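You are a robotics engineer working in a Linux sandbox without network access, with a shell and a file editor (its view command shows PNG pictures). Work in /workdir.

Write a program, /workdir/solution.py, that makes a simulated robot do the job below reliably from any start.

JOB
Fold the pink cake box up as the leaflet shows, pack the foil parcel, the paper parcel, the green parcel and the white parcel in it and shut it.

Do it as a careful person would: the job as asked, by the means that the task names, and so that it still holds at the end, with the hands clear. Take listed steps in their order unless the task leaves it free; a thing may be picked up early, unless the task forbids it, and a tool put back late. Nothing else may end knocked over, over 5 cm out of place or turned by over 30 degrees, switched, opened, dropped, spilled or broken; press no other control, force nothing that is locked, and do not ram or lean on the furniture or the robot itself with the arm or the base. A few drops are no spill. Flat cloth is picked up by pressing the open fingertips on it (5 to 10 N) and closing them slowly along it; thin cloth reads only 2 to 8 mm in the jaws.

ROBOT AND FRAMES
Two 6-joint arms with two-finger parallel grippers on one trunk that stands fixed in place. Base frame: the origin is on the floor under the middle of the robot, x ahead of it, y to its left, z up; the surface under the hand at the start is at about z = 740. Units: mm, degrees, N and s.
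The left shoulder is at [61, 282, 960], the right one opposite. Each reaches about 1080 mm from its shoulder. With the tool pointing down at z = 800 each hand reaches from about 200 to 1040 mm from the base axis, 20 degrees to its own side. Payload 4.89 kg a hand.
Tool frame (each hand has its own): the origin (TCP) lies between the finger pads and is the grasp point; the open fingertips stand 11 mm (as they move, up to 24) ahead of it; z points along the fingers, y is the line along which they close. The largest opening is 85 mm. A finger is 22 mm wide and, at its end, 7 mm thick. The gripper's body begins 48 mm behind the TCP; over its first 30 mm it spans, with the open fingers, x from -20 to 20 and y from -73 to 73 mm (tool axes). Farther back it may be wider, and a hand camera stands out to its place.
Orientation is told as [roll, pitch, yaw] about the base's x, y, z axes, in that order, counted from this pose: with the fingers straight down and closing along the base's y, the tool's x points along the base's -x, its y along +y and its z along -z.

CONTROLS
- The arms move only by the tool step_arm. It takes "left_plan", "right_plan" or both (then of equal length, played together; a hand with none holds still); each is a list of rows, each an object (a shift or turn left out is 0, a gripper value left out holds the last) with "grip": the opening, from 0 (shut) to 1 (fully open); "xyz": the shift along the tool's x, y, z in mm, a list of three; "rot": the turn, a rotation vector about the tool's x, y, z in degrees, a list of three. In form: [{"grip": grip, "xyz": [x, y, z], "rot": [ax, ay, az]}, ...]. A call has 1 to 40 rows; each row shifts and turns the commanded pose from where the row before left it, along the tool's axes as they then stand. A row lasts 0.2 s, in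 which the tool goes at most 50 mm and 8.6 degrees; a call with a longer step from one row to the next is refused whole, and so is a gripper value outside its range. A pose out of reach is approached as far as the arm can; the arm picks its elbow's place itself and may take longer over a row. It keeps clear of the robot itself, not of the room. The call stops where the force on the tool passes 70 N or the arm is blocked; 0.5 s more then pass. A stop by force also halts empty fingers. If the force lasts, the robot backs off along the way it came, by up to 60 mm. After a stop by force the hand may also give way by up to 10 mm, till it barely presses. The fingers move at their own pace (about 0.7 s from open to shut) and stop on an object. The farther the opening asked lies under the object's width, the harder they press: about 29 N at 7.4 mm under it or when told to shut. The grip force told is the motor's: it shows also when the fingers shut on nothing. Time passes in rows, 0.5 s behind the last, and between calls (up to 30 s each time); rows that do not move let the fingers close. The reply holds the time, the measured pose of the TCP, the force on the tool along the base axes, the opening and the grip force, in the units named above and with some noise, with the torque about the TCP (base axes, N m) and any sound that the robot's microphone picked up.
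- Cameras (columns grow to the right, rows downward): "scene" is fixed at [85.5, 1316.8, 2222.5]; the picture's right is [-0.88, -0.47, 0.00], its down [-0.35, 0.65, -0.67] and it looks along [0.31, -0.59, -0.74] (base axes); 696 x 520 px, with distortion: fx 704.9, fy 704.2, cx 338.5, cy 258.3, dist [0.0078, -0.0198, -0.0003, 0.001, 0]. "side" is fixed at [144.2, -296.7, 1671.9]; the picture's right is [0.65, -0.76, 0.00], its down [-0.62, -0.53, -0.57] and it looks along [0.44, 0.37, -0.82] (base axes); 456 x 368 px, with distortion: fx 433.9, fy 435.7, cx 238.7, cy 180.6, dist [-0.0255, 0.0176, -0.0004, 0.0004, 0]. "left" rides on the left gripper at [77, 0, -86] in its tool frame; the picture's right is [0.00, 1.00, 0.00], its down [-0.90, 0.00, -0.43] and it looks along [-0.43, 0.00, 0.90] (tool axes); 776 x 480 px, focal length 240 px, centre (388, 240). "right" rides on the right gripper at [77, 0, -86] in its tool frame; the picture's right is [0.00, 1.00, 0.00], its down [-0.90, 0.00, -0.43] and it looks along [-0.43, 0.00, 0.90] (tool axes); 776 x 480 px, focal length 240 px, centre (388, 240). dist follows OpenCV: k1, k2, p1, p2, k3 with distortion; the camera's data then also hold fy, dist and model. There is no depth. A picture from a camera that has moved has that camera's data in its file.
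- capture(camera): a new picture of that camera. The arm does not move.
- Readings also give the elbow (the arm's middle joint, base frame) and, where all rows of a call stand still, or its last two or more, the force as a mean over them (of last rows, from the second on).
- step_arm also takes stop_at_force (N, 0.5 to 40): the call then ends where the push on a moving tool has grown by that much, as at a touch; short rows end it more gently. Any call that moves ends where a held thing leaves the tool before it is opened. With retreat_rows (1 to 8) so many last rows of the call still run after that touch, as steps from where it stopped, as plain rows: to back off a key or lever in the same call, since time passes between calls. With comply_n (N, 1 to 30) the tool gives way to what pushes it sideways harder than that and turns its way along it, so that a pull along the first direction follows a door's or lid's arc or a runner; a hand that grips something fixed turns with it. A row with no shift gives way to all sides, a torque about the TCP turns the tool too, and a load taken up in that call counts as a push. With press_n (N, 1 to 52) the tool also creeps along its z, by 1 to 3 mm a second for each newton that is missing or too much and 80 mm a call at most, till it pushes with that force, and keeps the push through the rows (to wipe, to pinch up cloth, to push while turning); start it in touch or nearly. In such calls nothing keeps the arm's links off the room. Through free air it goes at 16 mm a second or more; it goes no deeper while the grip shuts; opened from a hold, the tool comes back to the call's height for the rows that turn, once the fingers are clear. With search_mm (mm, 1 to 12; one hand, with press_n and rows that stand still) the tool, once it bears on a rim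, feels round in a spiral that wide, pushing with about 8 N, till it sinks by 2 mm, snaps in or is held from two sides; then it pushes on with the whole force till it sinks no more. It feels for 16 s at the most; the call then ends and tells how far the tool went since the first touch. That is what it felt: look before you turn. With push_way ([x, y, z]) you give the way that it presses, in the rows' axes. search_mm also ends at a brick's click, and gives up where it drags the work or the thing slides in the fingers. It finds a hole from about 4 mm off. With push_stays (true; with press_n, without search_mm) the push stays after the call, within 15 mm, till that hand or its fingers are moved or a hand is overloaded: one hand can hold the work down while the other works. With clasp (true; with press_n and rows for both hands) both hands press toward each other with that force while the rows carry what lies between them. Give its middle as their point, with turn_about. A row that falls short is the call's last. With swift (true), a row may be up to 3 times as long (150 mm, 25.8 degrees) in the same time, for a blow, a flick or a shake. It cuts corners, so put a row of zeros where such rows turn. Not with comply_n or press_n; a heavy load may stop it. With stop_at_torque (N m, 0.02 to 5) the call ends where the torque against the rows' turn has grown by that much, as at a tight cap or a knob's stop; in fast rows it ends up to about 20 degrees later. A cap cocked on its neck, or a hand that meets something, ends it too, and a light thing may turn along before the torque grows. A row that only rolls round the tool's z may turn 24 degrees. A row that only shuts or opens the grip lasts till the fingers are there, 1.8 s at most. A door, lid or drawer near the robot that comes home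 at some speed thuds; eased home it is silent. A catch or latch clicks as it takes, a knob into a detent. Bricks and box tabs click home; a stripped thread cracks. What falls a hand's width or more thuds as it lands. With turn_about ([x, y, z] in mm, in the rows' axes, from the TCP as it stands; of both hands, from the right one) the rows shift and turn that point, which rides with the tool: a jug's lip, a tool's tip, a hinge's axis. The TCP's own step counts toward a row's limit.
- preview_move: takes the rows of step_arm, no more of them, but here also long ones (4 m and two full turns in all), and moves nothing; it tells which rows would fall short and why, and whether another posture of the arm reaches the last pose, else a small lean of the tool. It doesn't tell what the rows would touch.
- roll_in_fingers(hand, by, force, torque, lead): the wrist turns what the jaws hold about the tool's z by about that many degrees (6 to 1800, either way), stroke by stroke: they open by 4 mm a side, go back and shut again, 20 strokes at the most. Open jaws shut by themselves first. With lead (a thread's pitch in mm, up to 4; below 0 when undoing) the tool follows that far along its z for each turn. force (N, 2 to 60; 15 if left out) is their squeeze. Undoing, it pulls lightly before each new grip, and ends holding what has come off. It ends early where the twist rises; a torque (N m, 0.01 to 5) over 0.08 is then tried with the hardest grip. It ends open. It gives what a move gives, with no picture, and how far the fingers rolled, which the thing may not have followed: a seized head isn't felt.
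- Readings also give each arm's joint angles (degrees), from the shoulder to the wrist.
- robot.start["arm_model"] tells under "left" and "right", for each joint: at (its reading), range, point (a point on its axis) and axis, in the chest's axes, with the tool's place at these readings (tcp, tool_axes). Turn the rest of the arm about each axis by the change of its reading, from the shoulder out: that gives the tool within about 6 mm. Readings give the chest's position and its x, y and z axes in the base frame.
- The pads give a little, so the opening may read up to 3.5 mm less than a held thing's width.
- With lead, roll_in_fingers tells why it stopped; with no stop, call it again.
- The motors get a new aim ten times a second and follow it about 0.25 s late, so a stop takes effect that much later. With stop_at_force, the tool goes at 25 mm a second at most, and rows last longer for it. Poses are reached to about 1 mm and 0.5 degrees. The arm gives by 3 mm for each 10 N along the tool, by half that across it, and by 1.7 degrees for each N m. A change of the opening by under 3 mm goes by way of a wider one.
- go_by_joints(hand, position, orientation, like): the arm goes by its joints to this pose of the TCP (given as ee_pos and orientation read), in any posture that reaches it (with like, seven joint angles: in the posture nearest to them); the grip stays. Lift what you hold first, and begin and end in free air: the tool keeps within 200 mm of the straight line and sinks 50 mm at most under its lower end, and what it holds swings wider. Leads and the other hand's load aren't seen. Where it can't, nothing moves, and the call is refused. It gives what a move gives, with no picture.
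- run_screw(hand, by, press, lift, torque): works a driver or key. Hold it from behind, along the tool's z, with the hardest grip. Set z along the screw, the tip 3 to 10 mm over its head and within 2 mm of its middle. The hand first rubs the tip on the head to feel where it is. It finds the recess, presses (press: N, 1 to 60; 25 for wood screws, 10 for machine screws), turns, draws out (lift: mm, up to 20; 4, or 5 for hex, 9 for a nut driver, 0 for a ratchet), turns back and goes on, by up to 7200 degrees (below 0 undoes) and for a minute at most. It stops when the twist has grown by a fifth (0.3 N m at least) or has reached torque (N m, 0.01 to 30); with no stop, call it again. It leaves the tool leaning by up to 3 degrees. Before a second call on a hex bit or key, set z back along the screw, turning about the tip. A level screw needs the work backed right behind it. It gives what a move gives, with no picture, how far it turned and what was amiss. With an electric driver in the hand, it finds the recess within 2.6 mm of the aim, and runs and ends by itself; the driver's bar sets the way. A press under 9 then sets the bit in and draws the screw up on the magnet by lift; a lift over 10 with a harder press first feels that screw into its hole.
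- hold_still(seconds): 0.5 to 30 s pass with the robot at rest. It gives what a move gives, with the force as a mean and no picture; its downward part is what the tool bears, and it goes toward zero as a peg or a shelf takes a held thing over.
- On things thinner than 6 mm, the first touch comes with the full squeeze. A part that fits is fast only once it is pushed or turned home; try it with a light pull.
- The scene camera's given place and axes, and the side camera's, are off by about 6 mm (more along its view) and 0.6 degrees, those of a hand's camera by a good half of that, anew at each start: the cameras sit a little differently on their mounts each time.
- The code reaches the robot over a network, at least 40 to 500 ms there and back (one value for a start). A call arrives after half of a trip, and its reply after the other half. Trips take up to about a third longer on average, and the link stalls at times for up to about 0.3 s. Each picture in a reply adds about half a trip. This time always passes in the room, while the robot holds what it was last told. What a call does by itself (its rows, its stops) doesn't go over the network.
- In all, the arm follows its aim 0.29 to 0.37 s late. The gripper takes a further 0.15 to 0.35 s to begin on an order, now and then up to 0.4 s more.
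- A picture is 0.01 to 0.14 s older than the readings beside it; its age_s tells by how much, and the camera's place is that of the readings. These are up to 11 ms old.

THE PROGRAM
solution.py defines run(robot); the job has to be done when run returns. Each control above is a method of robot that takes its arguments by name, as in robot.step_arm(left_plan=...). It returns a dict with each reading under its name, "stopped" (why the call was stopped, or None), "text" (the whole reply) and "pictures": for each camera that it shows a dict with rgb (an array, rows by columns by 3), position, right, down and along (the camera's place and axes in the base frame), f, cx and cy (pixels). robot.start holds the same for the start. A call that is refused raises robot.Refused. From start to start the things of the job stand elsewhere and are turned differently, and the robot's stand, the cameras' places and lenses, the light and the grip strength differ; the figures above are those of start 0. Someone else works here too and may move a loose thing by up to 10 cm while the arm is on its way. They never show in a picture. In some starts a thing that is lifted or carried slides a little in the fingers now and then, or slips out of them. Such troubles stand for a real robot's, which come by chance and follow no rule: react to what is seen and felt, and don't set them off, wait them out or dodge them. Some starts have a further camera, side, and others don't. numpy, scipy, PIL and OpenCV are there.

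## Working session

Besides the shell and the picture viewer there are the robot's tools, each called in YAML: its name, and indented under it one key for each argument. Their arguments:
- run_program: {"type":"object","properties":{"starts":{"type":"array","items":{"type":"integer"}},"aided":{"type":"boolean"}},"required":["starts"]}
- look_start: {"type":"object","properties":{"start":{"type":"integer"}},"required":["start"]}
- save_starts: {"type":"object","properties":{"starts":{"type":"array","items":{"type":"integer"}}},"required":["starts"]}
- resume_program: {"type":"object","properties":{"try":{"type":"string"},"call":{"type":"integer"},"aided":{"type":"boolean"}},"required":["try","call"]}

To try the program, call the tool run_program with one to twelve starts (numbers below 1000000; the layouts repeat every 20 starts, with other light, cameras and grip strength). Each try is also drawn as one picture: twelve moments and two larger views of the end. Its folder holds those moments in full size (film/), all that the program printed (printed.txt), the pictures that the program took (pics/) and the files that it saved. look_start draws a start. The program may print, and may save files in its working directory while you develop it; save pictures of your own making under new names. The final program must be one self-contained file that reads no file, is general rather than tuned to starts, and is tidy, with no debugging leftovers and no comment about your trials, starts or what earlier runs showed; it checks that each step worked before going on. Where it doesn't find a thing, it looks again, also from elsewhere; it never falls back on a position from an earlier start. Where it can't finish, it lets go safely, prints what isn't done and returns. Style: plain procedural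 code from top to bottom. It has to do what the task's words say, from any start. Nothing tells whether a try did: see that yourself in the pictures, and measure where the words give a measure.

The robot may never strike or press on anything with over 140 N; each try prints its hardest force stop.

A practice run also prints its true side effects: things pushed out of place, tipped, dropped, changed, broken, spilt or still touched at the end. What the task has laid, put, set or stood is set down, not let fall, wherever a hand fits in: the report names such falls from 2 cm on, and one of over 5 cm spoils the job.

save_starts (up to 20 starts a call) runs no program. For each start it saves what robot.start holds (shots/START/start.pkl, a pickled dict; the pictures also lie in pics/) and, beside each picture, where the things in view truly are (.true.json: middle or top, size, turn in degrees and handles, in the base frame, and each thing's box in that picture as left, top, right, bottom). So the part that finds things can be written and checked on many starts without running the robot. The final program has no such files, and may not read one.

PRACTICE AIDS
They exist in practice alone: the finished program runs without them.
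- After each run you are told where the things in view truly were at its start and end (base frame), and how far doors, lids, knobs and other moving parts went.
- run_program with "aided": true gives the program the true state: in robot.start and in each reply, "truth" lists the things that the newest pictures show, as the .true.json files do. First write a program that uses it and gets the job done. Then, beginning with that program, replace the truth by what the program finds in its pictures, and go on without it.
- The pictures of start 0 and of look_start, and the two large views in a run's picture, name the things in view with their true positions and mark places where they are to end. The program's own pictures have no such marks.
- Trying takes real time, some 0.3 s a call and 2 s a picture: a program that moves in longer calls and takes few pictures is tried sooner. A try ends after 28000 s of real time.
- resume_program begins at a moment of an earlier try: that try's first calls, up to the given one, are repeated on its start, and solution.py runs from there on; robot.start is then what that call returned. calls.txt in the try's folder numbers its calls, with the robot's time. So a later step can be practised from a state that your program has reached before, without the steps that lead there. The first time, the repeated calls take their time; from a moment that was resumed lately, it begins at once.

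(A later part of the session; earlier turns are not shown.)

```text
truly, parts that move: pink cake box left back ear turns from 90 (shut) to 0 (open) degrees: -0 at the start, -29.1 to 139.4 on the way, 89.6 at the end; pink cake box back wall turns from 90 (shut) to 0 (open) degrees: 0 at the start, -0.1 to 156.3 on the way, 91.2 at the end; pink cake box left lid wing turns from 90 (shut) to 0 (open) degrees: -0 at the start, -0 to 145.6 on the way, 89.1 at the end; pink cake box lid turns from 90 (shut) to 0 (open) degrees: -0.1 at the start, -54.7 to 90.6 on the way, 90.6 at the end; pink cake box left outer wall turns from 90 (shut) to 0 (open) degrees: -0 at the start, -0.1 to 90.8 on the way, 89.6 at the end; pink cake box left wall top turns from 90 (shut) to 0 (open) degrees: 0 at the start, -0.6 to 88.1 on the way, 83.8 at the end; pink cake box left inner wall turns from 90 (shut) to 0 (open) degrees: 0 at the start, 0 to 130.7 on the way, 95.3 at the end; pink cake box tuck flap turns from 90 (shut) to 0 (open) degrees: 0.1 at the start, -11 to 115.5 on the way, 88.9 at the end
The box is folded, packed and shut.

start 134: the program ran to its end; ended at 1745 s after 611 calls; force stops 4, the hardest at 77 N; side effects: none; picture: runs/056_start134/film.png
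truly, at the start (base frame, mm): pink cake box middle [470.0, 261.0, 741.0], turned -108.0 degrees; foil parcel middle [626.0, -141.0, 754.0], turned 112.0 degrees; pink cake box inside top [474.0, 260.0, 742.0], turned -108.0 degrees; paper parcel middle [570.0, -166.0, 754.0], turned 111.0 degrees; green parcel middle [513.0, -191.0, 754.0], turned 110.0 degrees; white parcel middle [456.0, -216.0, 754.0], turned 109.0 degrees; pink cake box back wall middle [563.0, 231.0, 741.0], turned to -0.0 degrees (shut 90.0, open 0.0); pink cake box lid middle [655.0, 201.0, 741.0], turned to 0.0 degrees (shut 90.0, open 0.0); serving tray middle [541.0, -178.0, 745.0], turned 111.0 degrees; pink cake box right back ear middle [520.0, 105.0, 741.0], turned to 0.0 degrees (shut 90.0, open 0.0); pink cake box left back ear middle [603.0, 358.0, 741.0], turned to 0.0 degrees (shut 90.0, open 0.0); pink cake box right lid wing middle [619.0, 84.0, 741.0], turned to 0.0 degrees (shut 90.0, open 0.0); pink cake box right outer wall middle [427.0, 130.0, 741.0], turned to 0.0 degrees (shut 90.0, open 0.0); pink cake box left lid wing middle [695.0, 316.0, 741.0], turned to 0.0 degrees (shut 90.0, open 0.0); pink cake box left outer wall middle [513.0, 392.0, 741.0], turned to 0.0 degrees (shut 90.0, open 0.0); pink cake box right wall top middle [416.0, 97.0, 741.0], turned to 0.0 degrees (shut 90.0, open 0.0)
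truly, at the end (base frame, mm): pink cake box middle [517.0, 162.0, 741.0], turned -80.0 degrees; foil parcel middle [486.0, 228.0, 752.0], turned 10.0 degrees; pink cake box inside top [521.0, 162.0, 742.0], turned -80.0 degrees; paper parcel middle [512.0, 87.0, 752.0], turned 12.0 degrees; green parcel middle [491.0, 193.0, 752.0], turned 9.0 degrees; white parcel middle [500.0, 143.0, 752.0], turned 11.0 degrees; pink cake box right lid wing middle [583.0, 65.0, 873.0], turned to 66.7 degrees (shut 90.0, open 0.0); serving tray middle [541.0, -178.0, 745.0], turned 111.0 degrees; pink cake box right wall top middle [535.0, 60.0, 805.0], turned to 95.7 degrees (shut 90.0, open 0.0); cake box leaflet middle [736.0, 653.0, 873.0], turned -76.0 degrees; pink cake box tuck flap middle [561.0, 170.0, 938.0], turned to 86.0 degrees (shut 90.0, open 0.0); pink cake box right front ear middle [497.0, 53.0, 774.0], turned to 89.6 degrees (shut 90.0, open 0.0); pink cake box right outer wall middle [536.0, 57.0, 773.0], turned to 89.6 degrees (shut 90.0, open 0.0); pink cake box right inner wall middle [535.0, 62.0, 773.0], turned to 83.7 degrees (shut 90.0, open 0.0); pink cake box right back ear middle [572.0, 66.0, 772.0], turned to 89.6 degrees (shut 90.0, open 0.0); red tea towel middle [358.0, -452.0, 758.0], its own corners [[350.0, -553.0, 741.0], [299.0, -440.0, 743.0], [318.0, -353.0, 745.0], [464.0, -444.0, 741.0]], 21% lying open
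truly, parts that move: pink cake box back wall turns from 90 (shut) to 0 (open) degrees: -0 at the start, -0.1 to 155.3 on the way, 89.1 at the end; pink cake box lid turns from 90 (shut) to 0 (open) degrees: 0 at the start, -53.9 to 29 on the way, -2.2 at the end; pink cake box right back ear turns from 90 (shut) to 0 (open) degrees: 0 at the start, -50.1 to 138.6 on the way, 89.6 at the end; pink cake box left back ear turns from 90 (shut) to 0 (open) degrees: 0 at the start, -26.8 to 139.3 on the way, 89.6 at the end; pink cake box right lid wing turns from 90 (shut) to 0 (open) degrees: 0 at the start, 0 to 145.9 on the way, 66.7 at the end; pink cake box right outer wall turns from 90 (shut) to 0 (open) degrees: 0 at the start, -0.4 to 90.4 on the way, 89.6 at the end; pink cake box left lid wing turns from 90 (shut) to 0 (open) degrees: 0 at the start, -3.4 to 148.4 on the way, 87.4 at the end; pink cake box left outer wall turns from 90 (shut) to 0 (open) degrees: 0 at the start, -0.1 to 90.4 on the way, 89.7 at the end
While trying to fold the right wing: the right hand was stopped: out of reach
While letting go: the right hand was stopped: out of reach
While trying to shut the lid: the left hand was stopped: stopped in row 6 (left hand): the force on the tool passed its limit at 72 N (the readings are from after the stop); the commanded pose is now the measured one
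While trying to shut the lid: the left hand was stopped: stopped in row 5 (left hand): the force on the tool passed its limit at 77 N (the readings are from after the stop); the commanded pose is now the measured one
While trying to shut the lid: the left hand was stopped: stopped in row 4 (left hand): the force on the tool passed its limit at 74 N (the readings are from after the stop); the commanded pose is now the measured one
While trying to shut the lid: the left hand was stopped: stopped in row 4 (left hand): the force on the tool passed its limit at 75 N (the readings are from after the stop); the commanded pose is now the measured one
Not done, nor what follows it: shut the lid

start 135: the program ran to its end; ended at 1620 s after 518 calls; force stops 0; side effects: none; picture: runs/056_start135/film.png
truly, at the start (base frame, mm): pink cake box middle [450.0, 220.0, 741.0], turned -111.0 degrees; foil parcel middle [384.0, -255.0, 754.0], turned -13.0 degrees; pink cake box inside top [453.0, 219.0, 742.0], turned -111.0 degrees; paper parcel middle [396.0, -195.0, 754.0], turned -14.0 degrees; green parcel middle [407.0, -134.0, 754.0], turned -15.0 degrees; white parcel middle [419.0, -73.0, 754.0], turned -16.0 degrees; pink cake box left back ear middle [587.0, 310.0, 741.0], turned to 0.0 degrees (shut 90.0, open 0.0); pink cake box left lid wing middle [677.0, 264.0, 741.0], turned to 0.0 degrees (shut 90.0, open 0.0); pink cake box back wall middle [541.0, 185.0, 741.0], turned to -0.0 degrees (shut 90.0, open 0.0); pink cake box lid middle [632.0, 151.0, 741.0], turned to 0.0 degrees (shut 90.0, open 0.0); pink cake box left outer wall middle [499.0, 349.0, 741.0], turned to 0.0 degrees (shut 90.0, open 0.0); blue dish cloth middle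 [590.0, -448.0, 759.0], its own corners [[685.0, -509.0, 743.0], [638.0, -417.0, 742.0], [553.0, -357.0, 741.0], [548.0, -558.0, 742.0]], 26% lying open; serving tray middle [402.0, -164.0, 745.0], turned -14.0 degrees; pink cake box left wall top middle [511.0, 381.0, 741.0], turned to 0.0 degrees (shut 90.0, open 0.0); pink cake box left inner wall middle [523.0, 413.0, 741.0], turned to 0.0 degrees (shut 90.0, open 0.0); pink cake box tuck flap middle [719.0, 117.0, 741.0], turned to -0.0 degrees (shut 90.0, open 0.0)
truly, at the end (base frame, mm): pink cake box middle [485.0, 155.0, 741.0], turned -78.0 degrees; foil parcel middle [470.0, 225.0, 752.0], turned 13.0 degrees; pink cake box inside top [488.0, 156.0, 742.0], turned -78.0 degrees; paper parcel middle [502.0, 86.0, 752.0], turned 13.0 degrees; green parcel middle [476.0, 188.0, 752.0], turned 15.0 degrees; white parcel middle [488.0, 136.0, 752.0], turned 13.0 degrees; serving tray middle [402.0, -164.0, 745.0], turned -14.0 degrees; pink cake box right wall top middle [506.0, 54.0, 805.0], turned to 85.0 degrees (shut 90.0, open 0.0); pink cake box right front ear middle [468.0, 46.0, 774.0], turned to 89.6 degrees (shut 90.0, open 0.0); pink cake box right lid wing middle [503.0, 59.0, 778.0], turned to 89.1 degrees (shut 90.0, open 0.0); pink cake box right outer wall middle [507.0, 51.0, 773.0], turned to 89.6 degrees (shut 90.0, open 0.0); pink cake box right inner wall middle [506.0, 56.0, 774.0], turned to 94.3 degrees (shut 90.0, open 0.0); cake box leaflet middle [751.0, 630.0, 873.0], turned -78.0 degrees; pink cake box right back ear middle [541.0, 61.0, 771.0], turned to 89.6 degrees (shut 90.0, open 0.0); red tea towel middle [358.0, -452.0, 758.0], its own corners [[350.0, -553.0, 741.0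], [299.0, -440.0, 743.0], [318.0, -353.0, 745.0], [464.0, -444.0, 741.0]], 21% lying open; pink cake box lid middle [484.0, 155.0, 803.0], turned to 90.6 degrees (shut 90.0, open 0.0)
truly, parts that move: pink cake box left back ear turns from 90 (shut) to 0 (open) degrees: 0 at the start, -25.8 to 140.1 on the way, 89.6 at the end; pink cake box left lid wing turns from 90 (shut) to 0 (open) degrees: 0 at the start, 0 to 150.9 on the way, 90.1 at the end; pink cake box back wall turns from 90 (shut) to 0 (open) degrees: -0 at the start, -0.1 to 155 on the way, 91.2 at the end; pink cake box lid turns from 90 (shut) to 0 (open) degrees: 0 at the start, -53.4 to 90.6 on the way, 90.6 at the end; pink cake box left outer wall turns from 90 (shut) to 0 (open) degrees: 0 at the start, -0.2 to 90.5 on the way, 89.6 at the end; pink cake box left wall top turns from 90 (shut) to 0 (open) degrees: 0 at the start, -0.5 to 88.4 on the way, 83.6 at the end; pink cake box left inner wall turns from 90 (shut) to 0 (open) degrees: 0 at the start, 0 to 131.8 on the way, 95.6 at the end; pink cake box tuck flap turns from 90 (shut) to 0 (open) degrees: -0 at the start, -23.2 to 120.6 on the way, 88.9 at the end
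The box is folded, packed and shut.

start 136: the program ran to its end; ended at 1438 s after 462 calls; force stops 0; side effects: none; picture: runs/056_start136/film.png
truly, at the start (base frame, mm): pink cake box middle [555.0, 188.0, 741.0], turned 13.0 degrees; foil parcel middle [527.0, -174.0, 754.0], turned -78.0 degrees; pink cake box inside top [555.0, 191.0, 742.0], turned 13.0 degrees; paper parcel middle [587.0, -160.0, 754.0], turned -79.0 degrees; green parcel middle [648.0, -145.0, 754.0], turned -80.0 degrees; white parcel middle [708.0, -131.0, 754.0], turned -81.0 degrees; pink cake box back wall middle [534.0, 283.0, 741.0], turned to -0.0 degrees (shut 90.0, open 0.0); pink cake box right back ear middle [664.0, 311.0, 741.0], turned to 0.0 degrees (shut 90.0, open 0.0); pink cake box right outer wall middle [690.0, 218.0, 741.0], turned to 0.0 degrees (shut 90.0, open 0.0); pink cake box lid middle [513.0, 378.0, 741.0], turned to 0.0 degrees (shut 90.0, open 0.0); pink cake box right wall top middle [724.0, 225.0, 741.0], turned to 0.0 degrees (shut 90.0, open 0.0); pink cake box right lid wing middle [631.0, 407.0, 741.0], turned to 0.0 degrees (shut 90.0, open 0.0); serving tray middle [618.0, -153.0, 745.0], turned -79.0 degrees; pink cake box right inner wall middle [757.0, 233.0, 741.0], turned to 0.0 degrees (shut 90.0, open 0.0); pink cake box front wall middle [577.0, 92.0, 741.0], turned to 0.0 degrees (shut 90.0, open 0.0); pink cake box left back ear middle [404.0, 253.0, 741.0], turned to 0.0 degrees (shut 90.0, open 0.0)
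truly, at the end (base frame, mm): pink cake box middle [459.0, 149.0, 741.0], turned -79.0 degrees; foil parcel middle [449.0, 219.0, 752.0], turned -167.0 degrees; pink cake box inside top [463.0, 149.0, 742.0], turned -79.0 degrees; paper parcel middle [478.0, 81.0, 752.0], turned -169.0 degrees; green parcel middle [457.0, 184.0, 752.0], turned -168.0 degrees; white parcel middle [470.0, 132.0, 752.0], turned -168.0 degrees; pink cake box right wall top middle [480.0, 47.0, 805.0], turned to 85.0 degrees (shut 90.0, open 0.0); pink cake box right front ear middle [441.0, 39.0, 774.0], turned to 89.6 degrees (shut 90.0, open 0.0); pink cake box right lid wing middle [477.0, 52.0, 778.0], turned to 89.1 degrees (shut 90.0, open 0.0); pink cake box right outer wall middle [480.0, 45.0, 773.0], turned to 89.6 degrees (shut 90.0, open 0.0); serving tray middle [618.0, -153.0, 745.0], turned -79.0 degrees; pink cake box right inner wall middle [479.0, 50.0, 774.0], turned to 94.3 degrees (shut 90.0, open 0.0); pink cake box right back ear middle [515.0, 54.0, 771.0], turned to 89.6 degrees (shut 90.0, open 0.0); pink cake box lid middle [459.0, 149.0, 803.0], turned to 90.6 degrees (shut 90.0, open 0.0)
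truly, parts that move: pink cake box back wall turns from 90 (shut) to 0 (open) degrees: -0 at the start, -0.1 to 155.5 on the way, 91.2 at the end; pink cake box right back ear turns from 90 (shut) to 0 (open) degrees: 0 at the start, -50.8 to 140.3 on the way, 89.6 at the end; pink cake box right outer wall turns from 90 (shut) to 0 (open) degrees: 0 at the start, -0.1 to 90.4 on the way, 89.6 at the end; pink cake box lid turns from 90 (shut) to 0 (open) degrees: 0 at the start, -54.2 to 90.6 on the way, 90.6 at the end; pink cake box right wall top turns from 90 (shut) to 0 (open) degrees: 0 at the start, -0.7 to 91.2 on the way, 85 at the end; pink cake box right lid wing turns from 90 (shut) to 0 (open) degrees: 0 at the start, 0 to 146.2 on the way, 89.1 at the end; pink cake box right inner wall turns from 90 (shut) to 0 (open) degrees: 0 at the start, 0 to 125.3 on the way, 94.3 at the end; pink cake box front wall turns from 90 (shut) to 0 (open) degrees: 0 at the start, 0 to 149 on the way, 84.9 at the end
The box is folded, packed and shut.

start 137: the program ran to its end; ended at 1496 s after 481 calls; force stops 0; side effects: none; picture: runs/056_start137/film.png
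truly, at the start (base frame, mm): pink cake box middle [409.0, 170.0, 741.0], turned -107.0 degrees; foil parcel middle [410.0, -280.0, 754.0], turned -52.0 degrees; pink cake box inside top [413.0, 169.0, 742.0], turned -107.0 degrees; paper parcel middle [458.0, -241.0, 754.0], turned -53.0 degrees; green parcel middle [506.0, -201.0, 754.0], turned -54.0 degrees; white parcel middle [554.0, -162.0, 754.0], turned -55.0 degrees; pink cake box left back ear middle [539.0, 270.0, 741.0], turned to 0.0 degrees (shut 90.0, open 0.0); pink cake box left lid wing middle [633.0, 231.0, 741.0], turned to 0.0 degrees (shut 90.0, open 0.0); pink cake box back wall middle [503.0, 142.0, 741.0], turned to -0.0 degrees (shut 90.0, open 0.0); pink cake box lid middle [596.0, 114.0, 741.0], turned to 0.0 degrees (shut 90.0, open 0.0); pink cake box left outer wall middle [448.0, 302.0, 741.0], turned to 0.0 degrees (shut 90.0, open 0.0); pink cake box left wall top middle [458.0, 335.0, 741.0], turned to 0.0 degrees (shut 90.0, open 0.0); serving tray middle [482.0, -222.0, 745.0], turned -53.0 degrees; pink cake box tuck flap middle [686.0, 88.0, 741.0], turned to -0.0 degrees (shut 90.0, open 0.0); pink cake box left inner wall middle [468.0, 368.0, 741.0], turned to 0.0 degrees (shut 90.0, open 0.0); pink cake box right lid wing middle [563.0, -3.0, 741.0], turned to 0.0 degrees (shut 90.0, open 0.0)
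truly, at the end (base frame, mm): pink cake box middle [454.0, 155.0, 741.0], turned -78.0 degrees; foil parcel middle [440.0, 225.0, 752.0], turned 13.0 degrees; pink cake box inside top [458.0, 156.0, 742.0], turned -78.0 degrees; paper parcel middle [472.0, 86.0, 752.0], turned 11.0 degrees; green parcel middle [450.0, 192.0, 752.0], turned 13.0 degrees; white parcel middle [459.0, 139.0, 752.0], turned 12.0 degrees; serving tray middle [482.0, -222.0, 745.0], turned -53.0 degrees; pink cake box right wall top middle [475.0, 54.0, 805.0], turned to 83.4 degrees (shut 90.0, open 0.0); pink cake box right front ear middle [437.0, 46.0, 774.0], turned to 89.6 degrees (shut 90.0, open 0.0); pink cake box right outer wall middle [476.0, 52.0, 773.0], turned to 89.6 degrees (shut 90.0, open 0.0); pink cake box right lid wing middle [472.0, 60.0, 778.0], turned to 90.3 degrees (shut 90.0, open 0.0); pink cake box right inner wall middle [475.0, 57.0, 774.0], turned to 95.9 degrees (shut 90.0, open 0.0); pink cake box right back ear middle [510.0, 61.0, 771.0], turned to 89.6 degrees (shut 90.0, open 0.0); pink cake box lid middle [454.0, 155.0, 803.0], turned to 90.6 degrees (shut 90.0, open 0.0)
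truly, parts that move: pink cake box left back ear turns from 90 (shut) to 0 (open) degrees: 0 at the start, -30.3 to 138.5 on the way, 89.6 at the end; pink cake box left lid wing turns from 90 (shut) to 0 (open) degrees: 0 at the start, 0 to 150.4 on the way, 89.7 at the end; pink cake box back wall turns from 90 (shut) to 0 (open) degrees: -0 at the start, -0.1 to 156.8 on the way, 91.2 at the end; pink cake box lid turns from 90 (shut) to 0 (open) degrees: 0 at the start, -55.1 to 90.6 on the way, 90.6 at the end; pink cake box left outer wall turns from 90 (shut) to 0 (open) degrees: 0 at the start, -0.1 to 90.4 on the way, 89.6 at the end; pink cake box left wall top turns from 90 (shut) to 0 (open) degrees: 0 at the start, -0.7 to 88.5 on the way, 84 at the end; pink cake box tuck flap turns from 90 (shut) to 0 (open) degrees: -0 at the start, -23.5 to 123 on the way, 88.9 at the end; pink cake box left inner wall turns from 90 (shut) to 0 (open) degrees: 0 at the start, 0 to 130.4 on the way, 95 at the end
The box is folded, packed and shut.

start 138: the program ran to its end; ended at 1458 s after 476 calls; force stops 0; side effects: none; picture: runs/056_start138/film.png
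truly, at the start (base frame, mm): pink cake box middle [545.0, 197.0, 741.0], turned 0.0 degrees; foil parcel middle [434.0, -179.0, 754.0], turned -87.0 degrees; pink cake box inside top [545.0, 201.0, 742.0], turned 0.0 degrees; paper parcel middle [496.0, -174.0, 754.0], turned -88.0 degrees; green parcel middle [558.0, -169.0, 754.0], turned -89.0 degrees; white parcel middle [620.0, -163.0, 754.0], turned -90.0 degrees; pink cake box front wall middle [545.0, 99.0, 741.0], turned to 0.0 degrees (shut 90.0, open 0.0); pink cake box back wall middle [546.0, 295.0, 741.0], turned to -0.0 degrees (shut 90.0, open 0.0); pink cake box left outer wall middle [407.0, 197.0, 741.0], turned to 0.0 degrees (shut 90.0, open 0.0); pink cake box left front ear middle [412.0, 101.0, 741.0], turned to -0.0 degrees (shut 90.0, open 0.0); pink cake box left back ear middle [413.0, 294.0, 741.0], turned to 0.0 degrees (shut 90.0, open 0.0); pink cake box left wall top middle [373.0, 197.0, 741.0], turned to 0.0 degrees (shut 90.0, open 0.0); pink cake box right outer wall middle [683.0, 196.0, 741.0], turned to 0.0 degrees (shut 90.0, open 0.0); pink cake box right front ear middle [678.0, 100.0, 741.0], turned to -0.0 degrees (shut 90.0, open 0.0); pink cake box right back ear middle [679.0, 293.0, 741.0], turned to 0.0 degrees (shut 90.0, open 0.0); pink cake box left inner wall middle [339.0, 198.0, 741.0], turned to 0.0 degrees (shut 90.0, open 0.0)
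truly, at the end (base frame, mm): pink cake box middle [456.0, 156.0, 741.0], turned -79.0 degrees; foil parcel middle [442.0, 231.0, 752.0], turned -168.0 degrees; pink cake box inside top [460.0, 156.0, 742.0], turned -79.0 degrees; paper parcel middle [475.0, 86.0, 752.0], turned -169.0 degrees; green parcel middle [454.0, 197.0, 752.0], turned -168.0 degrees; white parcel middle [465.0, 141.0, 752.0], turned -169.0 degrees; serving tray middle [527.0, -172.0, 745.0], turned -88.0 degrees; pink cake box right wall top middle [476.0, 54.0, 805.0], turned to 83.3 degrees (shut 90.0, open 0.0); pink cake box right front ear middle [437.0, 47.0, 774.0], turned to 89.6 degrees (shut 90.0, open 0.0); pink cake box right outer wall middle [476.0, 52.0, 773.0], turned to 89.6 degrees (shut 90.0, open 0.0); pink cake box right lid wing middle [473.0, 59.0, 778.0], turned to 89.3 degrees (shut 90.0, open 0.0); pink cake box right inner wall middle [475.0, 57.0, 774.0], turned to 96.0 degrees (shut 90.0, open 0.0); pink cake box right back ear middle [511.0, 61.0, 771.0], turned to 89.6 degrees (shut 90.0, open 0.0); cake box leaflet middle [760.0, 593.0, 873.0], turned -77.0 degrees; pink cake box lid middle [456.0, 156.0, 803.0], turned to 90.6 degrees (shut 90.0, open 0.0)
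truly, parts that move: pink cake box front wall turns from 90 (shut) to 0 (open) degrees: 0 at the start, 0 to 149.4 on the way, 84.8 at the end; pink cake box back wall turns from 90 (shut) to 0 (open) degrees: -0 at the start, -0.1 to 155.2 on the way, 91.2 at the end; pink cake box left outer wall turns from 90 (shut) to 0 (open) degrees: 0 at the start, -0.1 to 90.4 on the way, 89.6 at the end; pink cake box left front ear turns from 90 (shut) to 0 (open) degrees: -0 at the start, -20.7 to 142.1 on the way, 89.6 at the end; pink cake box left back ear turns from 90 (shut) to 0 (open) degrees: 0 at the start, -26.6 to 137 on the way, 89.6 at the end; pink cake box left wall top turns from 90 (shut) to 0 (open) degrees: 0 at the start, -0.7 to 89.6 on the way, 85.4 at the end; pink cake box right outer wall turns from 90 (shut) to 0 (open) degrees: 0 at the start, -0.5 to 90.4 on the way, 89.6 at the end; pink cake box right front ear turns from 90 (shut) to 0 (open) degrees: -0 at the start, -20.7 to 142.5 on the way, 89.6 at the end
The box is folded, packed and shut.

start 139: the program ran to its end; ended at 1464 s after 460 calls; force stops 0; side effects: none; picture: runs/056_start139/film.png
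truly, at the start (base frame, mm): pink cake box middle [558.0, 260.0, 741.0], turned -116.0 degrees; foil parcel middle [597.0, -117.0, 754.0], turned -144.0 degrees; pink cake box inside top [561.0, 258.0, 742.0], turned -116.0 degrees; paper parcel middle [635.0, -166.0, 754.0], turned -145.0 degrees; green parcel middle [672.0, -215.0, 754.0], turned -146.0 degrees; white parcel middle [710.0, -265.0, 754.0], turned -148.0 degrees; pink cake box back wall middle [645.0, 216.0, 741.0], turned to -0.0 degrees (shut 90.0, open 0.0); pink cake box right outer wall middle [496.0, 136.0, 741.0], turned to 0.0 degrees (shut 90.0, open 0.0); pink cake box right back ear middle [585.0, 98.0, 741.0], turned to 0.0 degrees (shut 90.0, open 0.0); pink cake box right wall top middle [481.0, 106.0, 741.0], turned to 0.0 degrees (shut 90.0, open 0.0); pink cake box front wall middle [470.0, 303.0, 741.0], turned to 0.0 degrees (shut 90.0, open 0.0); pink cake box right front ear middle [412.0, 184.0, 741.0], turned to -0.0 degrees (shut 90.0, open 0.0); serving tray middle [653.0, -191.0, 745.0], turned -145.0 degrees; pink cake box right inner wall middle [466.0, 75.0, 741.0], turned to 0.0 degrees (shut 90.0, open 0.0); pink cake box lid middle [732.0, 173.0, 741.0], turned to 0.0 degrees (shut 90.0, open 0.0); pink cake box left outer wall middle [619.0, 384.0, 741.0], turned to 0.0 degrees (shut 90.0, open 0.0)
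truly, at the end (base frame, mm): pink cake box middle [458.0, 155.0, 741.0], turned -79.0 degrees; foil parcel middle [445.0, 225.0, 752.0], turned -168.0 degrees; pink cake box inside top [462.0, 156.0, 742.0], turned -79.0 degrees; paper parcel middle [475.0, 86.0, 752.0], turned -170.0 degrees; green parcel middle [453.0, 191.0, 752.0], turned -168.0 degrees; white parcel middle [465.0, 139.0, 752.0], turned -169.0 degrees; pink cake box right wall top middle [477.0, 53.0, 805.0], turned to 85.0 degrees (shut 90.0, open 0.0); pink cake box right front ear middle [439.0, 46.0, 774.0], turned to 89.6 degrees (shut 90.0, open 0.0); pink cake box right lid wing middle [474.0, 58.0, 778.0], turned to 89.1 degrees (shut 90.0, open 0.0); pink cake box right outer wall middle [478.0, 51.0, 773.0], turned to 89.6 degrees (shut 90.0, open 0.0); pink cake box right inner wall middle [477.0, 56.0, 774.0], turned to 94.3 degrees (shut 90.0, open 0.0); pink cake box right back ear middle [512.0, 60.0, 771.0], turned to 89.6 degrees (shut 90.0, open 0.0); serving tray middle [653.0, -191.0, 745.0], turned -146.0 degrees; pink cake box lid middle [458.0, 155.0, 803.0], turned to 90.6 degrees (shut 90.0, open 0.0)
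truly, parts that move: pink cake box back wall turns from 90 (shut) to 0 (open) degrees: -0 at the start, -0.1 to 154.4 on the way, 91.2 at the end; pink cake box right outer wall turns from 90 (shut) to 0 (open) degrees: 0 at the start, -0.1 to 90.4 on the way, 89.6 at the end; pink cake box right back ear turns from 90 (shut) to 0 (open) degrees: 0 at the start, -46.2 to 139.8 on the way, 89.6 at the end; pink cake box right wall top turns from 90 (shut) to 0 (open) degrees: 0 at the start, -0.8 to 91.4 on the way, 85 at the end; pink cake box front wall turns from 90 (shut) to 0 (open) degrees: 0 at the start, 0 to 148.3 on the way, 84.9 at the end; pink cake box right front ear turns from 90 (shut) to 0 (open) degrees: -0 at the start, -17.5 to 143.5 on the way, 89.6 at the end; pink cake box right inner wall turns from 90 (shut) to 0 (open) degrees: 0 at the start, 0 to 125.3 on the way, 94.3 at the end; pink cake box lid turns from 90 (shut) to 0 (open) degrees: 0 at the start, -53 to 90.6 on the way, 90.6 at the end
The box is folded, packed and shut.
```

```bash
cd /workdir && cp -r src dev/src_056 && cp solution.py dev/solution_056.py && ls runs/056_start134 && ls runs/056_start134/pics | wc -l && sed -n 1,5p runs/056_start134/calls.txt && grep -n -i "reach\|stopped" runs/056_start134/calls.txt | head -20
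```

```text
calls.txt
film
film.png
pics
printed.txt
solution.py
184
1 3.3 s step_arm
2 3.4 s capture
3 7.8 s step_arm
4 7.8 s capture
5 12.0 s step_arm
```

View /workdir/runs/056_start134/film.png

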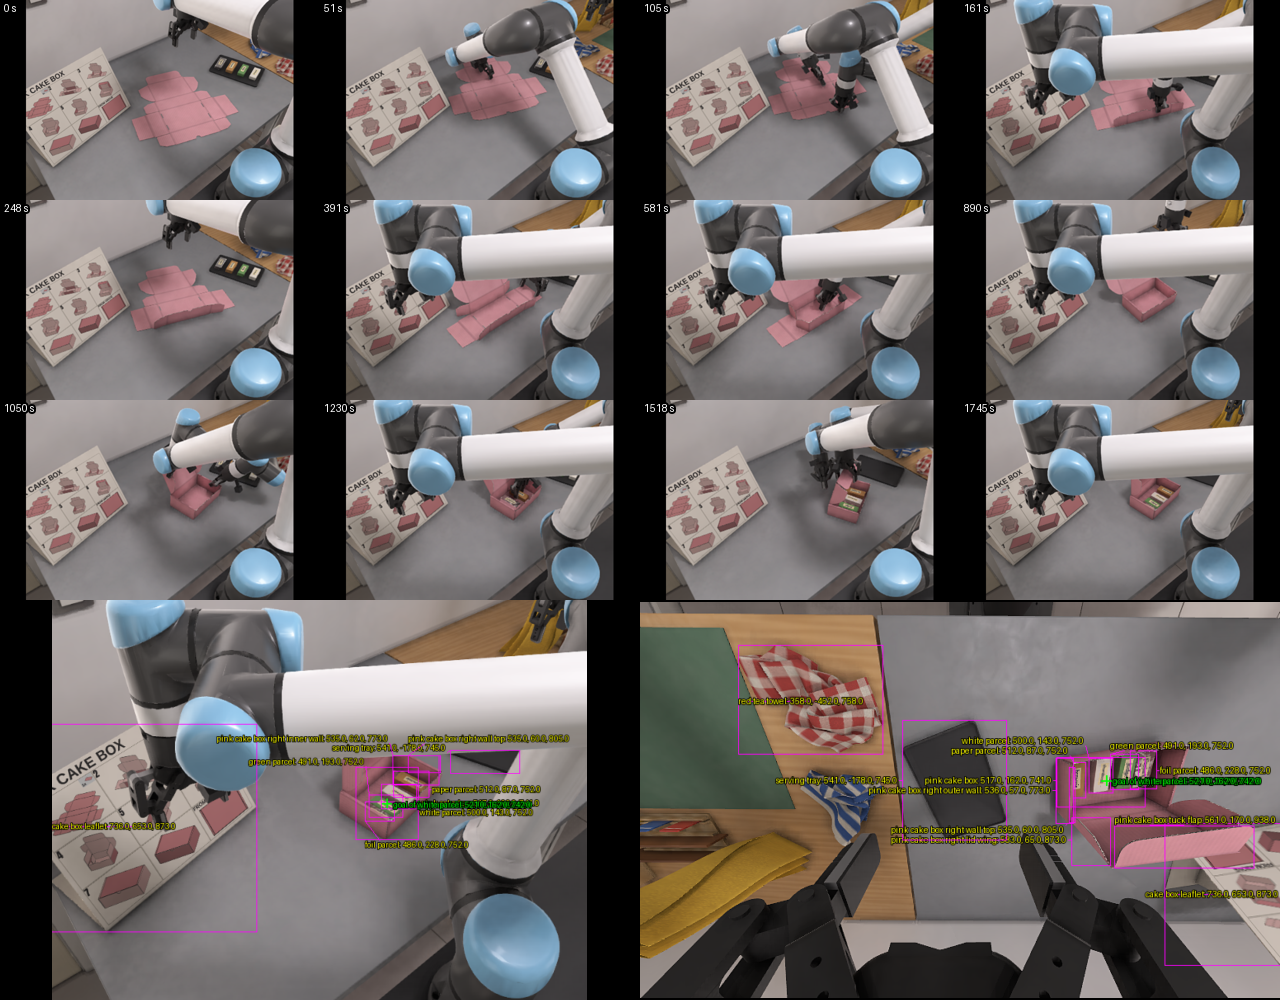

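```bash
cd /workdir && ls dev | tr '\n' ' ' && echo && cat dev/hook.py && cat mk && cat runs/056_start134/printed.txt | cut -c1-200 && ls runs/056_start134/pics | sed -n 1,200p | grep png | tr '\n' ' ' && ls runs/056_start134/film
```

```text
bound.pkl calib.py crowd.py e1.py e2.py e3.py e4.py e5.py e6.py e7.py ed.py ends.py gapat.py hook.py kin.py layouts.py lib0.py lib1.py lib2.py mock.py mock2.py off.py pf.py pk.py solution_054.py solution_056.py src_040 src_041 src_043 src_044 src_045 src_045b src_050 src_053 src_056 st.py topdown.py ur.py world.py x.py x_038.py 


# ======================= development hooks (not part of the final program)
import json, pickle, base64, zlib, time, traceback
np.set_printoptions(precision=1, suppress=True, linewidth=200)
LOG = open('log.txt', 'w')
def log(*a): print(*a, file=LOG, flush=True)
D = SimpleNamespace(n=FROM, T={}, shown={}, k=0, pics=[], t0=time.time(), skipping=RESUME is not None, tag='')
NAMES = {'tuck flap': 'flap', 'left lid wing': 'left wing', 'right lid wing': 'right wing'}
def short(n): return ''.join(w[0] for w in n.split()).upper() if n not in ('lid', 'flap') else n.upper()
def jot(r):
    if 'truth' in r:
        D.now = {NAMES.get(n, n): t for t in r['truth'] for n in [t['name'].replace('pink cake box ', '')]}
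        D.T.update(D.now)
PIV = {'front wall': (-66, 0), 'back wall': (66, 0), 'left outer wall': (0, 105.8), 'right outer wall': (0, -105.8)}
def true_place(T):
    P = [(PIV[n], T[n]['pivot'][:2]) for n in PIV if n in T and 'pivot' in T[n]]
    if len(P) < 2:
        b = T.get('pink cake box'); return b and vec(*b['centre'][:2], wrap(b['yaw'] + 90))
    A, B = (np.array([complex(*p[i]) for p in P]) for i in (0, 1))
    z = np.sum((B - B.mean()) * np.conj(A - A.mean())); z /= abs(z); c = B.mean() - z * A.mean()
    return vec(c.real, c.imag, np.degrees(np.angle(z)))
def changes():
    out = []
    for n, t in sorted(D.T.items()):
        if 'now' in t and abs(t['now'] - D.shown.get(n, 0)) >= (1.5 if 'top' in n else 3): D.shown[n] = t['now']; out.append(f"{short(n)}={t['now']:.0f}")
        if 'parcel' in n and np.linalg.norm(vec(*t['centre']) - D.shown.get(n, vec(*t['centre']))) > 4 or 'parcel' in n and n not in D.shown:
            D.shown[n] = vec(*t['centre']); out.append(f"{n[0]}{in_frame(S.place, t['centre']).round().astype(int)}{wrap(t['yaw'] - S.place[2], 180):.0f}")
    b = D.T.get('pink cake box')
    if b:
        p = vec(*b['centre'], wrap(b['yaw'] + 90))
        if np.abs(p - D.shown.get('box', 0)).max() >= 2: D.shown['box'] = p; out.append(f"box{p.round().astype(int)}")
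    return ' '.join(out)
class Spy:
    def __init__(s, robot): s.r = robot; s.Refused = robot.Refused; s.start = robot.start
    def step_arm(s, **kw):
        r = s.r.step_arm(**kw); D.n += 1; jot(r); S.reply = r; h = 'left' if 'left_plan' in kw else 'right'; both = 'left_plan' in kw and 'right_plan' in kw
        extra = [l for l in r["text"].split("\n") if not l.startswith(("time", "left_", "right_", "chest", "stops so far")) and "joints allow" not in l]
        extra = ['TOUCH' if 'as much as was asked' in e else 'SLIP' if 'held thing left' in e else e[:170] for e in extra]
        c = changes(); tip = tip_of(h); w = opening_of(h)
        if c or extra or tip[2] < 200 and not both:
            log(D.n, f"{h[0]}{tip.round().astype(int)} F{(vec(*r[h + '_wrist_force']) @ turn(UP, S.place[2])).round().astype(int)}" + (f" w{w}" if 1 < w < 84 else '') + (f" g{r[h + '_grasp_force']:.0f}" if 1 < w < 13 else ''), *extra, c)
        return r
    def hold_still(s, **kw):
        r = s.r.hold_still(**kw); D.n += 1; jot(r); return r
    def capture(s, **kw):
        r = s.r.capture(**kw); D.n += 1; jot(r); D.pics.append((D.n, kw['camera'], getattr(D, 'now', {}))); return r
def watched(name):
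    inner = globals()[name]
    def outer(*a):
        if D.skipping: return
        first = len(D.pics); before = (S.place.copy(), dict(S.folds)); t = time.process_time()
        try:
            return inner(*a)
        finally:
            T = {k: v for _, _, now in D.pics[first:] for k, v in now.items()}; tp = true_place(T)
            txt = ''
            if tp is not None:
                txt = f"err{S.place - tp} " + ' '.join(f"{short(n)}={S.folds[n]:.0f}/{T[n]['now']:.0f}" for n in S.folds if n in T and 'now' in T[n] and (abs(S.folds[n] - T[n]['now']) > 4 or (a and n in a[0])))
            log(D.n, f"== {name} {S.place} {txt} share{getattr(D, 'share', 0):.2f} cpu{time.process_time() - t:.1f}", changes())
            with open('looks.pkl', 'ab') as f: pickle.dump(dict(name=name, args=a, pics=[p[:2] for p in D.pics[first:]], T=T, place=tp, before=before, mount=S.mount, after=(S.place.copy(), dict(S.folds))), f)
            if USE_TRUTH and tp is not None and name == 'look':
                S.place = tp; S.folds.update({n: D.T[n]['now'] for n in S.folds if n in D.T and 'now' in D.T[n] and (n in T or a and n in a[0])})
    globals()[name] = outer
watched('survey'); watched('look')
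_fit = fit_outline
def fit_outline(*a, **k):
    r = _fit(*a, **k); D.share = r[3]; return r
_find = find_parcels
def find_parcels(view, middle, span, close=False):
    P = _find(view, middle, span, close); T = D.pics[-1][2]
    log(D.n, '   parcels', *[f"{k}:" + (f"{p.place[:2] - T[k + ' parcel']['centre'][:2]}{wrap(p.place[2] - T[k + ' parcel']['yaw'], 180):.0f}" if k + ' parcel' in T else f"at{p.place}") + f" c{p.merit:.2f}" + ' EDGE' * int(p.size[1] < 30) + ' TOP' * int(p.size[2] > 10) for p in P for k in [p.name]])
    with open('looks.pkl', 'ab') as f: pickle.dump(dict(name='parcels', args=(middle, span), pics=[D.pics[-1][:2]], T=T, mount=S.mount), f)
    return P
_insist = insist
def insist(what, is_done, act, check):
    D.k += 1
    if D.skipping and D.k < RESUME[0]: return
    D.skipping = False
    if STOP is not None and D.k >= STOP: raise SystemExit
    state = {k: v for k, v in vars(S).items() if k not in ('robot', 'views')}; state['reply'] = {k: v for k, v in S.reply.items() if k not in ('pictures', 'truth', 'arm_model')}
    with open('states.pkl', 'ab') as f: pickle.dump((D.k, D.n, what, state, D.T), f)
    off = [f"{np.linalg.norm(measured(h)[0] - S.aim[h][0]):.0f}mm{np.degrees(Rotation.from_matrix(measured(h)[1].T @ S.aim[h][1]).magnitude()):.1f}" for h in ('left', 'right')]
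    log(f"#{D.k} call {D.n} t{time.time() - D.t0:.0f} s{S.reply['time']:.0f} {what}", *off)
    def acting(): log('  act'); act()
    _insist(what, is_done, acting, check)
_print = print
def print(*a, **k):
    _print(*a, **k)
    if 'file' not in k: _print('PRINT', *a, file=LOG, flush=True)
_run = run
def run(robot):
    global measured, survey
    spy = Spy(robot); jot(robot.start); log('BEGIN', time.strftime('%H:%M:%S'))
    if RESUME:
        state, D.T = pickle.loads(zlib.decompress(base64.b64decode(RESUME[1]))); spy.start = state['reply']
        def survey(): vars(S).update(state)
    try: _run(spy)
    except SystemExit: log('STOPPED')
    except Exception: log(traceback.format_exc()); raise
    log(f"end t{time.time() - D.t0:.0f}", ' '.join(f"{short(n)}={t['now']:.0f}" for n, t in sorted(D.T.items()) if 'now' in t))
#!/usr/bin/env python3
"""mk final | mk [truth] [stop=K] [from=RUN:K]"""
import sys, glob, pickle, base64, zlib
src = ''.join(open(f).read() for f in sorted(glob.glob('/workdir/src/*.py')))
A = dict((a.split('=') + [''])[:2] for a in sys.argv[1:])
if 'final' not in A:
    resume, n = None, 0
    if 'from' in A:
        run, k = A['from'].split(':'); f = open(glob.glob(f'/workdir/runs/{run}*/states.pkl')[0], 'rb')
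        while True:
            kk, n, what, state, T = pickle.load(f)
            if kk == int(k): break
        resume = (kk, base64.b64encode(zlib.compress(pickle.dumps((state, T)))).decode()); print('resume at call', n, what)
    src += f"\n\nFROM, USE_TRUTH, STOP = {n}, {'truth' in A}, {A.get('stop')}\nRESUME = {resume!r}\n" + open('/workdir/dev/hook.py').read()
open('/workdir/solution.py', 'w').write(src)
While trying to fold the right wing: the right hand was stopped: out of reach
While letting go: the right hand was stopped: out of reach
While trying to shut the lid: the left hand was stopped: stopped in row 6 (left hand): the force on the tool passed its limit at 72 N (the readings are from after the stop); the commanded pose is now 
While trying to shut the lid: the left hand was stopped: stopped in row 5 (left hand): the force on the tool passed its limit at 77 N (the readings are from after the stop); the commanded pose is now 
While trying to shut the lid: the left hand was stopped: stopped in row 4 (left hand): the force on the tool passed its limit at 74 N (the readings are from after the stop); the commanded pose is now 
While trying to shut the lid: the left hand was stopped: stopped in row 4 (left hand): the force on the tool passed its limit at 75 N (the readings are from after the stop); the commanded pose is now 
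Not done, nor what follows it: shut the lid
000_left.png 000_right.png 000_scene.png 000_side.png 002_right.png 005_right.png 007_right.png 010_left.png 012_left.png 026_right.png 028_right.png 031_right.png 034_left.png 036_left.png 065_left.png 067_right.png 082_left.png 084_right.png 104_left.png 106_right.png 134_left.png 137_right.png 147_left.png 149_right.png 176_left.png 178_right.png 205_left.png 207_right.png 231_left.png 234_right.png 258_left.png 260_right.png 291_left.png 294_right.png 302_left.png 304_right.png 328_left.png 331_right.png 339_left.png 341_right.png 360_left.png 362_right.png 370_left.png 373_right.png 390_left.png 392_right.png 408_left.png 410_right.png 413_right.png 415_right.png 419_right.png 428_left.png 430_right.png 433_right.png 435_right.png 437_right.png 443_right.png 445_right.png 449_right.png 458_left.png 460_right.png 463_right.png 470_left.png 472_right.png 475_right.png 477_right.png 479_right.png 484_right.png 492_left.png 494_right.png 497_right.png 504_left.png 506_right.png 509_right.png 512_right.png 514_right.png 518_right.png 526_left.png 528_right.png 531_right.png 555_left.png 557_right.png 587_left.png 589_right.png 597_left.png 599_right.png 625_left.png 627_right.png 657_left.png 659_right.png 667_left.png 669_right.png 00_0s.png
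01_51s.png
02_105s.png
03_161s.png
04_248s.png
05_391s.png
06_581s.png
07_890s.png
08_1050s.png
09_1230s.png
10_1518s.png
11_1745s.png
```

```bash
cd /workdir && awk '{printf "%s:%s:%s ", $1,$2,substr($4,1,4)} END{print ""}' runs/056_start134/calls.txt | fold -w 220 | sed -n 18,60p; cat dev/ends.py; cat dev/off.py | head -60
```

```text
60:837.8:step 261:841.1:step 262:842.6:step 263:845.3:step 264:846.2:step 265:852.3:step 266:854.8:step 267:856.7:step 268:859.2:step 269:862.5:step 270:863.4:step 271:865.1:step 272:867.8:step 273:870.9:step 274:872.8:s
tep 275:874.7:step 276:877.0:step 277:879.3:step 278:881.4:step 279:882.9:step 280:886.0:step 281:886.0:capt 282:890.4:step 283:890.4:capt 284:896.5:step 285:899.8:step 286:902.1:step 287:908.1:step 288:910.0:step 289:91
1.5:step 290:915.0:step 291:915.0:capt 292:919.4:step 293:919.4:capt 294:924.0:step 295:927.5:step 296:929.6:step 297:932.7:step 298:933.8:step 299:936.7:step 300:945.2:step 301:947.5:step 302:949.0:step 303:951.1:step 3
04:952.0:step 305:953.0:step 306:953.9:step 307:955.6:step 308:957.3:step 309:960.2:step 310:963.2:step 311:963.3:capt 312:967.7:step 313:967.7:capt 314:972.5:step 315:976.0:step 316:978.5:step 317:984.5:step 318:986.8:s
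tep 319:988.3:step 320:991.8:step 321:991.8:capt 322:996.2:step 323:996.2:capt 324:1000.9:step 325:1003.8:step 326:1005.9:step 327:1009.5:step 328:1010.6:step 329:1016.9:step 330:1025.6:step 331:1029.9:step 332:1045.5:ho
ld 333:1050.0:step 334:1052.1:step 335:1053.2:step 336:1055.3:step 337:1056.8:step 338:1059.8:step 339:1059.9:capt 340:1064.2:step 341:1064.3:capt 342:1070.0:step 343:1072.9:step 344:1075.0:step 345:1078.7:step 346:1079.
8:step 347:1082.1:step 348:1091.5:step 349:1107.0:hold 350:1109.7:step 351:1113.0:step 352:1114.1:step 353:1116.2:step 354:1117.7:step 355:1121.7:step 356:1121.8:capt 357:1126.2:step 358:1126.2:capt 359:1131.8:step 360:1
134.7:step 361:1134.8:capt 362:1139.8:step 363:1139.8:capt 364:1142.0:step 365:1144.3:step 366:1146.2:step 367:1146.3:capt 368:1147.9:step 369:1153.4:step 370:1158.7:step 371:1160.6:step 372:1162.5:step 373:1164.0:step 3
74:1168.2:step 375:1168.3:capt 376:1172.7:step 377:1172.7:capt 378:1177.5:step 379:1181.3:step 380:1181.4:capt 381:1185.5:step 382:1185.6:capt 383:1190.6:step 384:1190.7:capt 385:1193.1:step 386:1195.1:step 387:1196.6:st
ep 388:1198.3:step 389:1203.8:step 390:1203.9:capt 391:1209.2:step 392:1209.3:capt 393:1211.9:step 394:1214.2:step 395:1216.1:step 396:1216.1:capt 397:1217.7:step 398:1222.8:step 399:1228.2:step 400:1229.9:step 401:1231.
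8:step 402:1233.3:step 403:1237.6:step 404:1237.7:capt 405:1242.1:step 406:1242.1:capt 407:1247.0:step 408:1250.9:step 409:1250.9:capt 410:1254.1:step 411:1256.0:step 412:1260.5:step 413:1262.8:step 414:1264.3:step 415:1
268.6:step 416:1268.6:capt 417:1273.0:step 418:1273.0:capt 419:1277.7:step 420:1281.8:step 421:1281.9:capt 422:1286.1:step 423:1286.1:capt 424:1291.3:step 425:1291.4:capt 426:1293.7:step 427:1296.0:step 428:1298.1:step 4
29:1298.1:capt 430:1299.7:step 431:1305.0:step 432:1310.3:step 433:1312.2:step 434:1314.1:step 435:1315.6:step 436:1319.9:step 437:1320.0:capt 438:1324.4:step 439:1324.4:capt 440:1329.2:step 441:1333.1:step 442:1333.2:ca
pt 443:1336.2:step 444:1338.3:step 445:1341.4:step 446:1343.7:step 447:1345.1:step 448:1349.4:step 449:1349.5:capt 450:1353.8:step 451:1353.9:capt 452:1358.7:step 453:1362.6:step 454:1362.7:capt 455:1366.8:step 456:1366.
9:capt 457:1372.2:step 458:1372.3:capt 459:1374.6:step 460:1376.9:step 461:1378.8:step 462:1378.9:capt 463:1380.4:step 464:1385.7:step 465:1390.9:step 466:1392.6:step 467:1394.5:step 468:1396.0:step 469:1400.3:step 470:1
400.4:capt 471:1404.7:step 472:1404.8:capt 473:1409.3:step 474:1413.2:step 475:1413.3:capt 476:1416.4:step 477:1418.5:step 478:1422.4:step 479:1427.1:step 480:1429.0:step 481:1434.4:step 482:1438.5:step 483:1440.4:step 4
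84:1441.5:step 485:1443.2:step 486:1447.1:step 487:1449.4:step 488:1451.7:step 489:1454.0:step 490:1456.9:step 491:1458.6:step 492:1460.5:step 493:1462.2:step 494:1463.8:step 495:1465.3:step 496:1466.8:step 497:1471.1:st
ep 498:1471.2:capt 499:1475.5:step 500:1475.6:capt 501:1480.2:step 502:1483.2:step 503:1485.2:step 504:1489.2:step 505:1493.1:step 506:1495.0:step 507:1499.7:step 508:1503.6:step 509:1504.9:step 510:1506.4:step 511:1507.
5:step 512:1509.2:step 513:1513.0:step 514:1515.3:step 515:1517.6:step 516:1520.6:step 517:1522.8:step 518:1524.5:step 519:1526.2:step 520:1527.8:step 521:1529.3:step 522:1530.8:step 523:1532.2:step 524:1533.1:step 525:1
534.8:step 526:1536.5:step 527:1540.0:step 528:1543.3:step 529:1543.3:capt 530:1547.7:step 531:1547.7:capt 532:1552.5:step 533:1555.8:step 534:1558.0:step 535:1564.1:step 536:1566.0:step 537:1567.5:step 538:1571.0:step 5
39:1571.0:capt 540:1575.4:step 541:1575.4:capt 542:1580.5:step 543:1583.4:step 544:1585.5:step 545:1589.4:step 546:1593.3:step 547:1595.2:step 548:1599.9:step 549:1603.8:step 550:1605.0:step 551:1606.5:step 552:1607.5:st
ep 553:1609.2:step 554:1613.1:step 555:1615.4:step 556:1617.7:step 557:1620.0:step 558:1621.3:step 559:1623.4:step 560:1625.1:step 561:1626.8:step 562:1628.1:step 563:1629.6:step 564:1631.0:step 565:1635.3:step 566:1635.
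4:capt 567:1639.8:step 568:1639.8:capt 569:1644.4:step 570:1647.3:step 571:1649.3:step 572:1653.2:step 573:1657.2:step 574:1659.0:step 575:1664.4:step 576:1668.3:step 577:1669.6:step 578:1670.9:step 579:1672.0:step 580:1
673.7:step 581:1677.5:step 582:1679.8:step 583:1682.3:step 584:1684.6:step 585:1686.9:step 586:1688.6:step 587:1690.3:step 588:1691.5:step 589:1693.0:step 590:1694.5:step 591:1696.4:step 592:1697.3:step 593:1699.0:step 5
94:1700.7:step 595:1704.0:step 596:1707.3:step 597:1707.3:capt 598:1711.7:step 599:1711.7:capt 600:1716.4:step 601:1719.7:step 602:1721.8:step 603:1727.7:step 604:1729.6:step 605:1731.1:step 606:1734.6:step 607:1734.7:ca
pt 608:1739.0:step 609:1739.1:capt 610:1743.9:step 611:1745.4:step 
import sys,glob,os
from PIL import Image, ImageDraw
runs=sorted(glob.glob(f'runs/{sys.argv[1]}_start*'))
W,H=260,200
im=Image.new('RGB',(W*6,H*((len(runs)+1)//2)))
for i,r in enumerate(runs):
    p=sorted(glob.glob(r+'/pics/*.png'),key=lambda f:int(os.path.basename(f).split('_')[0]))
    lefts=[k for k,f in enumerate(p) if 'left' in f]
    a=Image.open(p[lefts[-1]-1]).convert('RGB').crop((270,30,510,215)).resize((W,H))
    b=Image.open(p[lefts[-1]]).convert('RGB').crop((270,20,510,205)).resize((W,H))
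    c=Image.open(sorted(glob.glob(r+'/film/*'))[-1]).convert('RGB').crop((100,120,520,443)).resize((W,H))
    for k,x in enumerate((a,b,c)): im.paste(x,((i%2*3+k)*W,i//2*H))
    ImageDraw.Draw(im).text((i%2*3*W+3,i//2*H+3),r.split('start')[1],fill='yellow')
im.save('/tmp/sheet.png')
import sys,glob,json,time; sys.path.insert(0,'/workdir/dev')
for f in sorted(glob.glob('/workdir/src/*.py')): exec(compile(open(f).read(),f,'exec'))
np.set_printoptions(precision=2,suppress=True,linewidth=170)
S.mount={'left':np.zeros(6),'right':np.zeros(6)}
def load(p):
    d=json.load(open(p[:-4]+'.json')); d['rgb']=cv2.imread(p)[...,::-1]; return make_view(p[:-4].split('_')[-1],d)
def views(run): return [load(p) for p in sorted(glob.glob(f'/workdir/runs/{run}/pics/*.png')) if '/000' not in p and ('left' in p or 'right' in p)]
def overlay(v,place,folds,k=1):
    im=cv2.resize((v.rgb[...,::-1]-8).clip(0,255).astype(np.uint8),None,fx=k,fy=k,interpolation=cv2.INTER_CUBIC)
    for o in folded(folds).values(): cv2.polylines(im,[np.round(((to_pixels(v,on_table(place,o))+.5)*k-.5)*8).astype(np.int32)],True,(0,255,0),1,cv2.LINE_AA,3)
    return im
PIV={'front wall':(-66,0),'back wall':(66,0),'left outer wall':(0,105.8),'right outer wall':(0,-105.8),'left wall top':(0,169.7),'right wall top':(0,-169.7),'tuck flap':(259.6,0),'lid':(130,0),'left inner wall':(0,174.6),'right inner wall':(0,-174.6)}
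def true_flat(T):
    P=[(PIV[n],T[n]['pivot'][:2]) for n in PIV if n in T]; A,B=(np.array([complex(*p[i]) for p in P]) for i in(0,1))
    z=np.sum((B-B.mean())*np.conj(A-A.mean())); z/=abs(z); c=B.mean()-z*A.mean(); return vec(c.real,c.imag,np.degrees(np.angle(z)))
import pickle
def looks(run):
    f=open(f'/workdir/runs/{run}/looks.pkl','rb'); L=[]
    while True:
        try: L.append(pickle.load(f))
        except EOFError: break
    caps=sorted({n for l in L for n,c in l['pics']}); files=[p for p in sorted(glob.glob(f'/workdir/runs/{run}/pics/*.png'),key=lambda p:int(p.split('/')[-1].split('_')[0])) if '/000' not in p]
    m=dict(zip(caps,files))
    for l in L: l['files']=[m[n] for n,c in l['pics']]; l['call']=l['pics'][-1][0] if l['pics'] else -1
    return L
def tfolds(l):
    f=dict(l['after'][1]); f.update({n:l['T'][n]['now'] for n in f if n in l['T'] and 'now' in l['T'][n]}); return f
S.cream=np.log([205,195,162])
```

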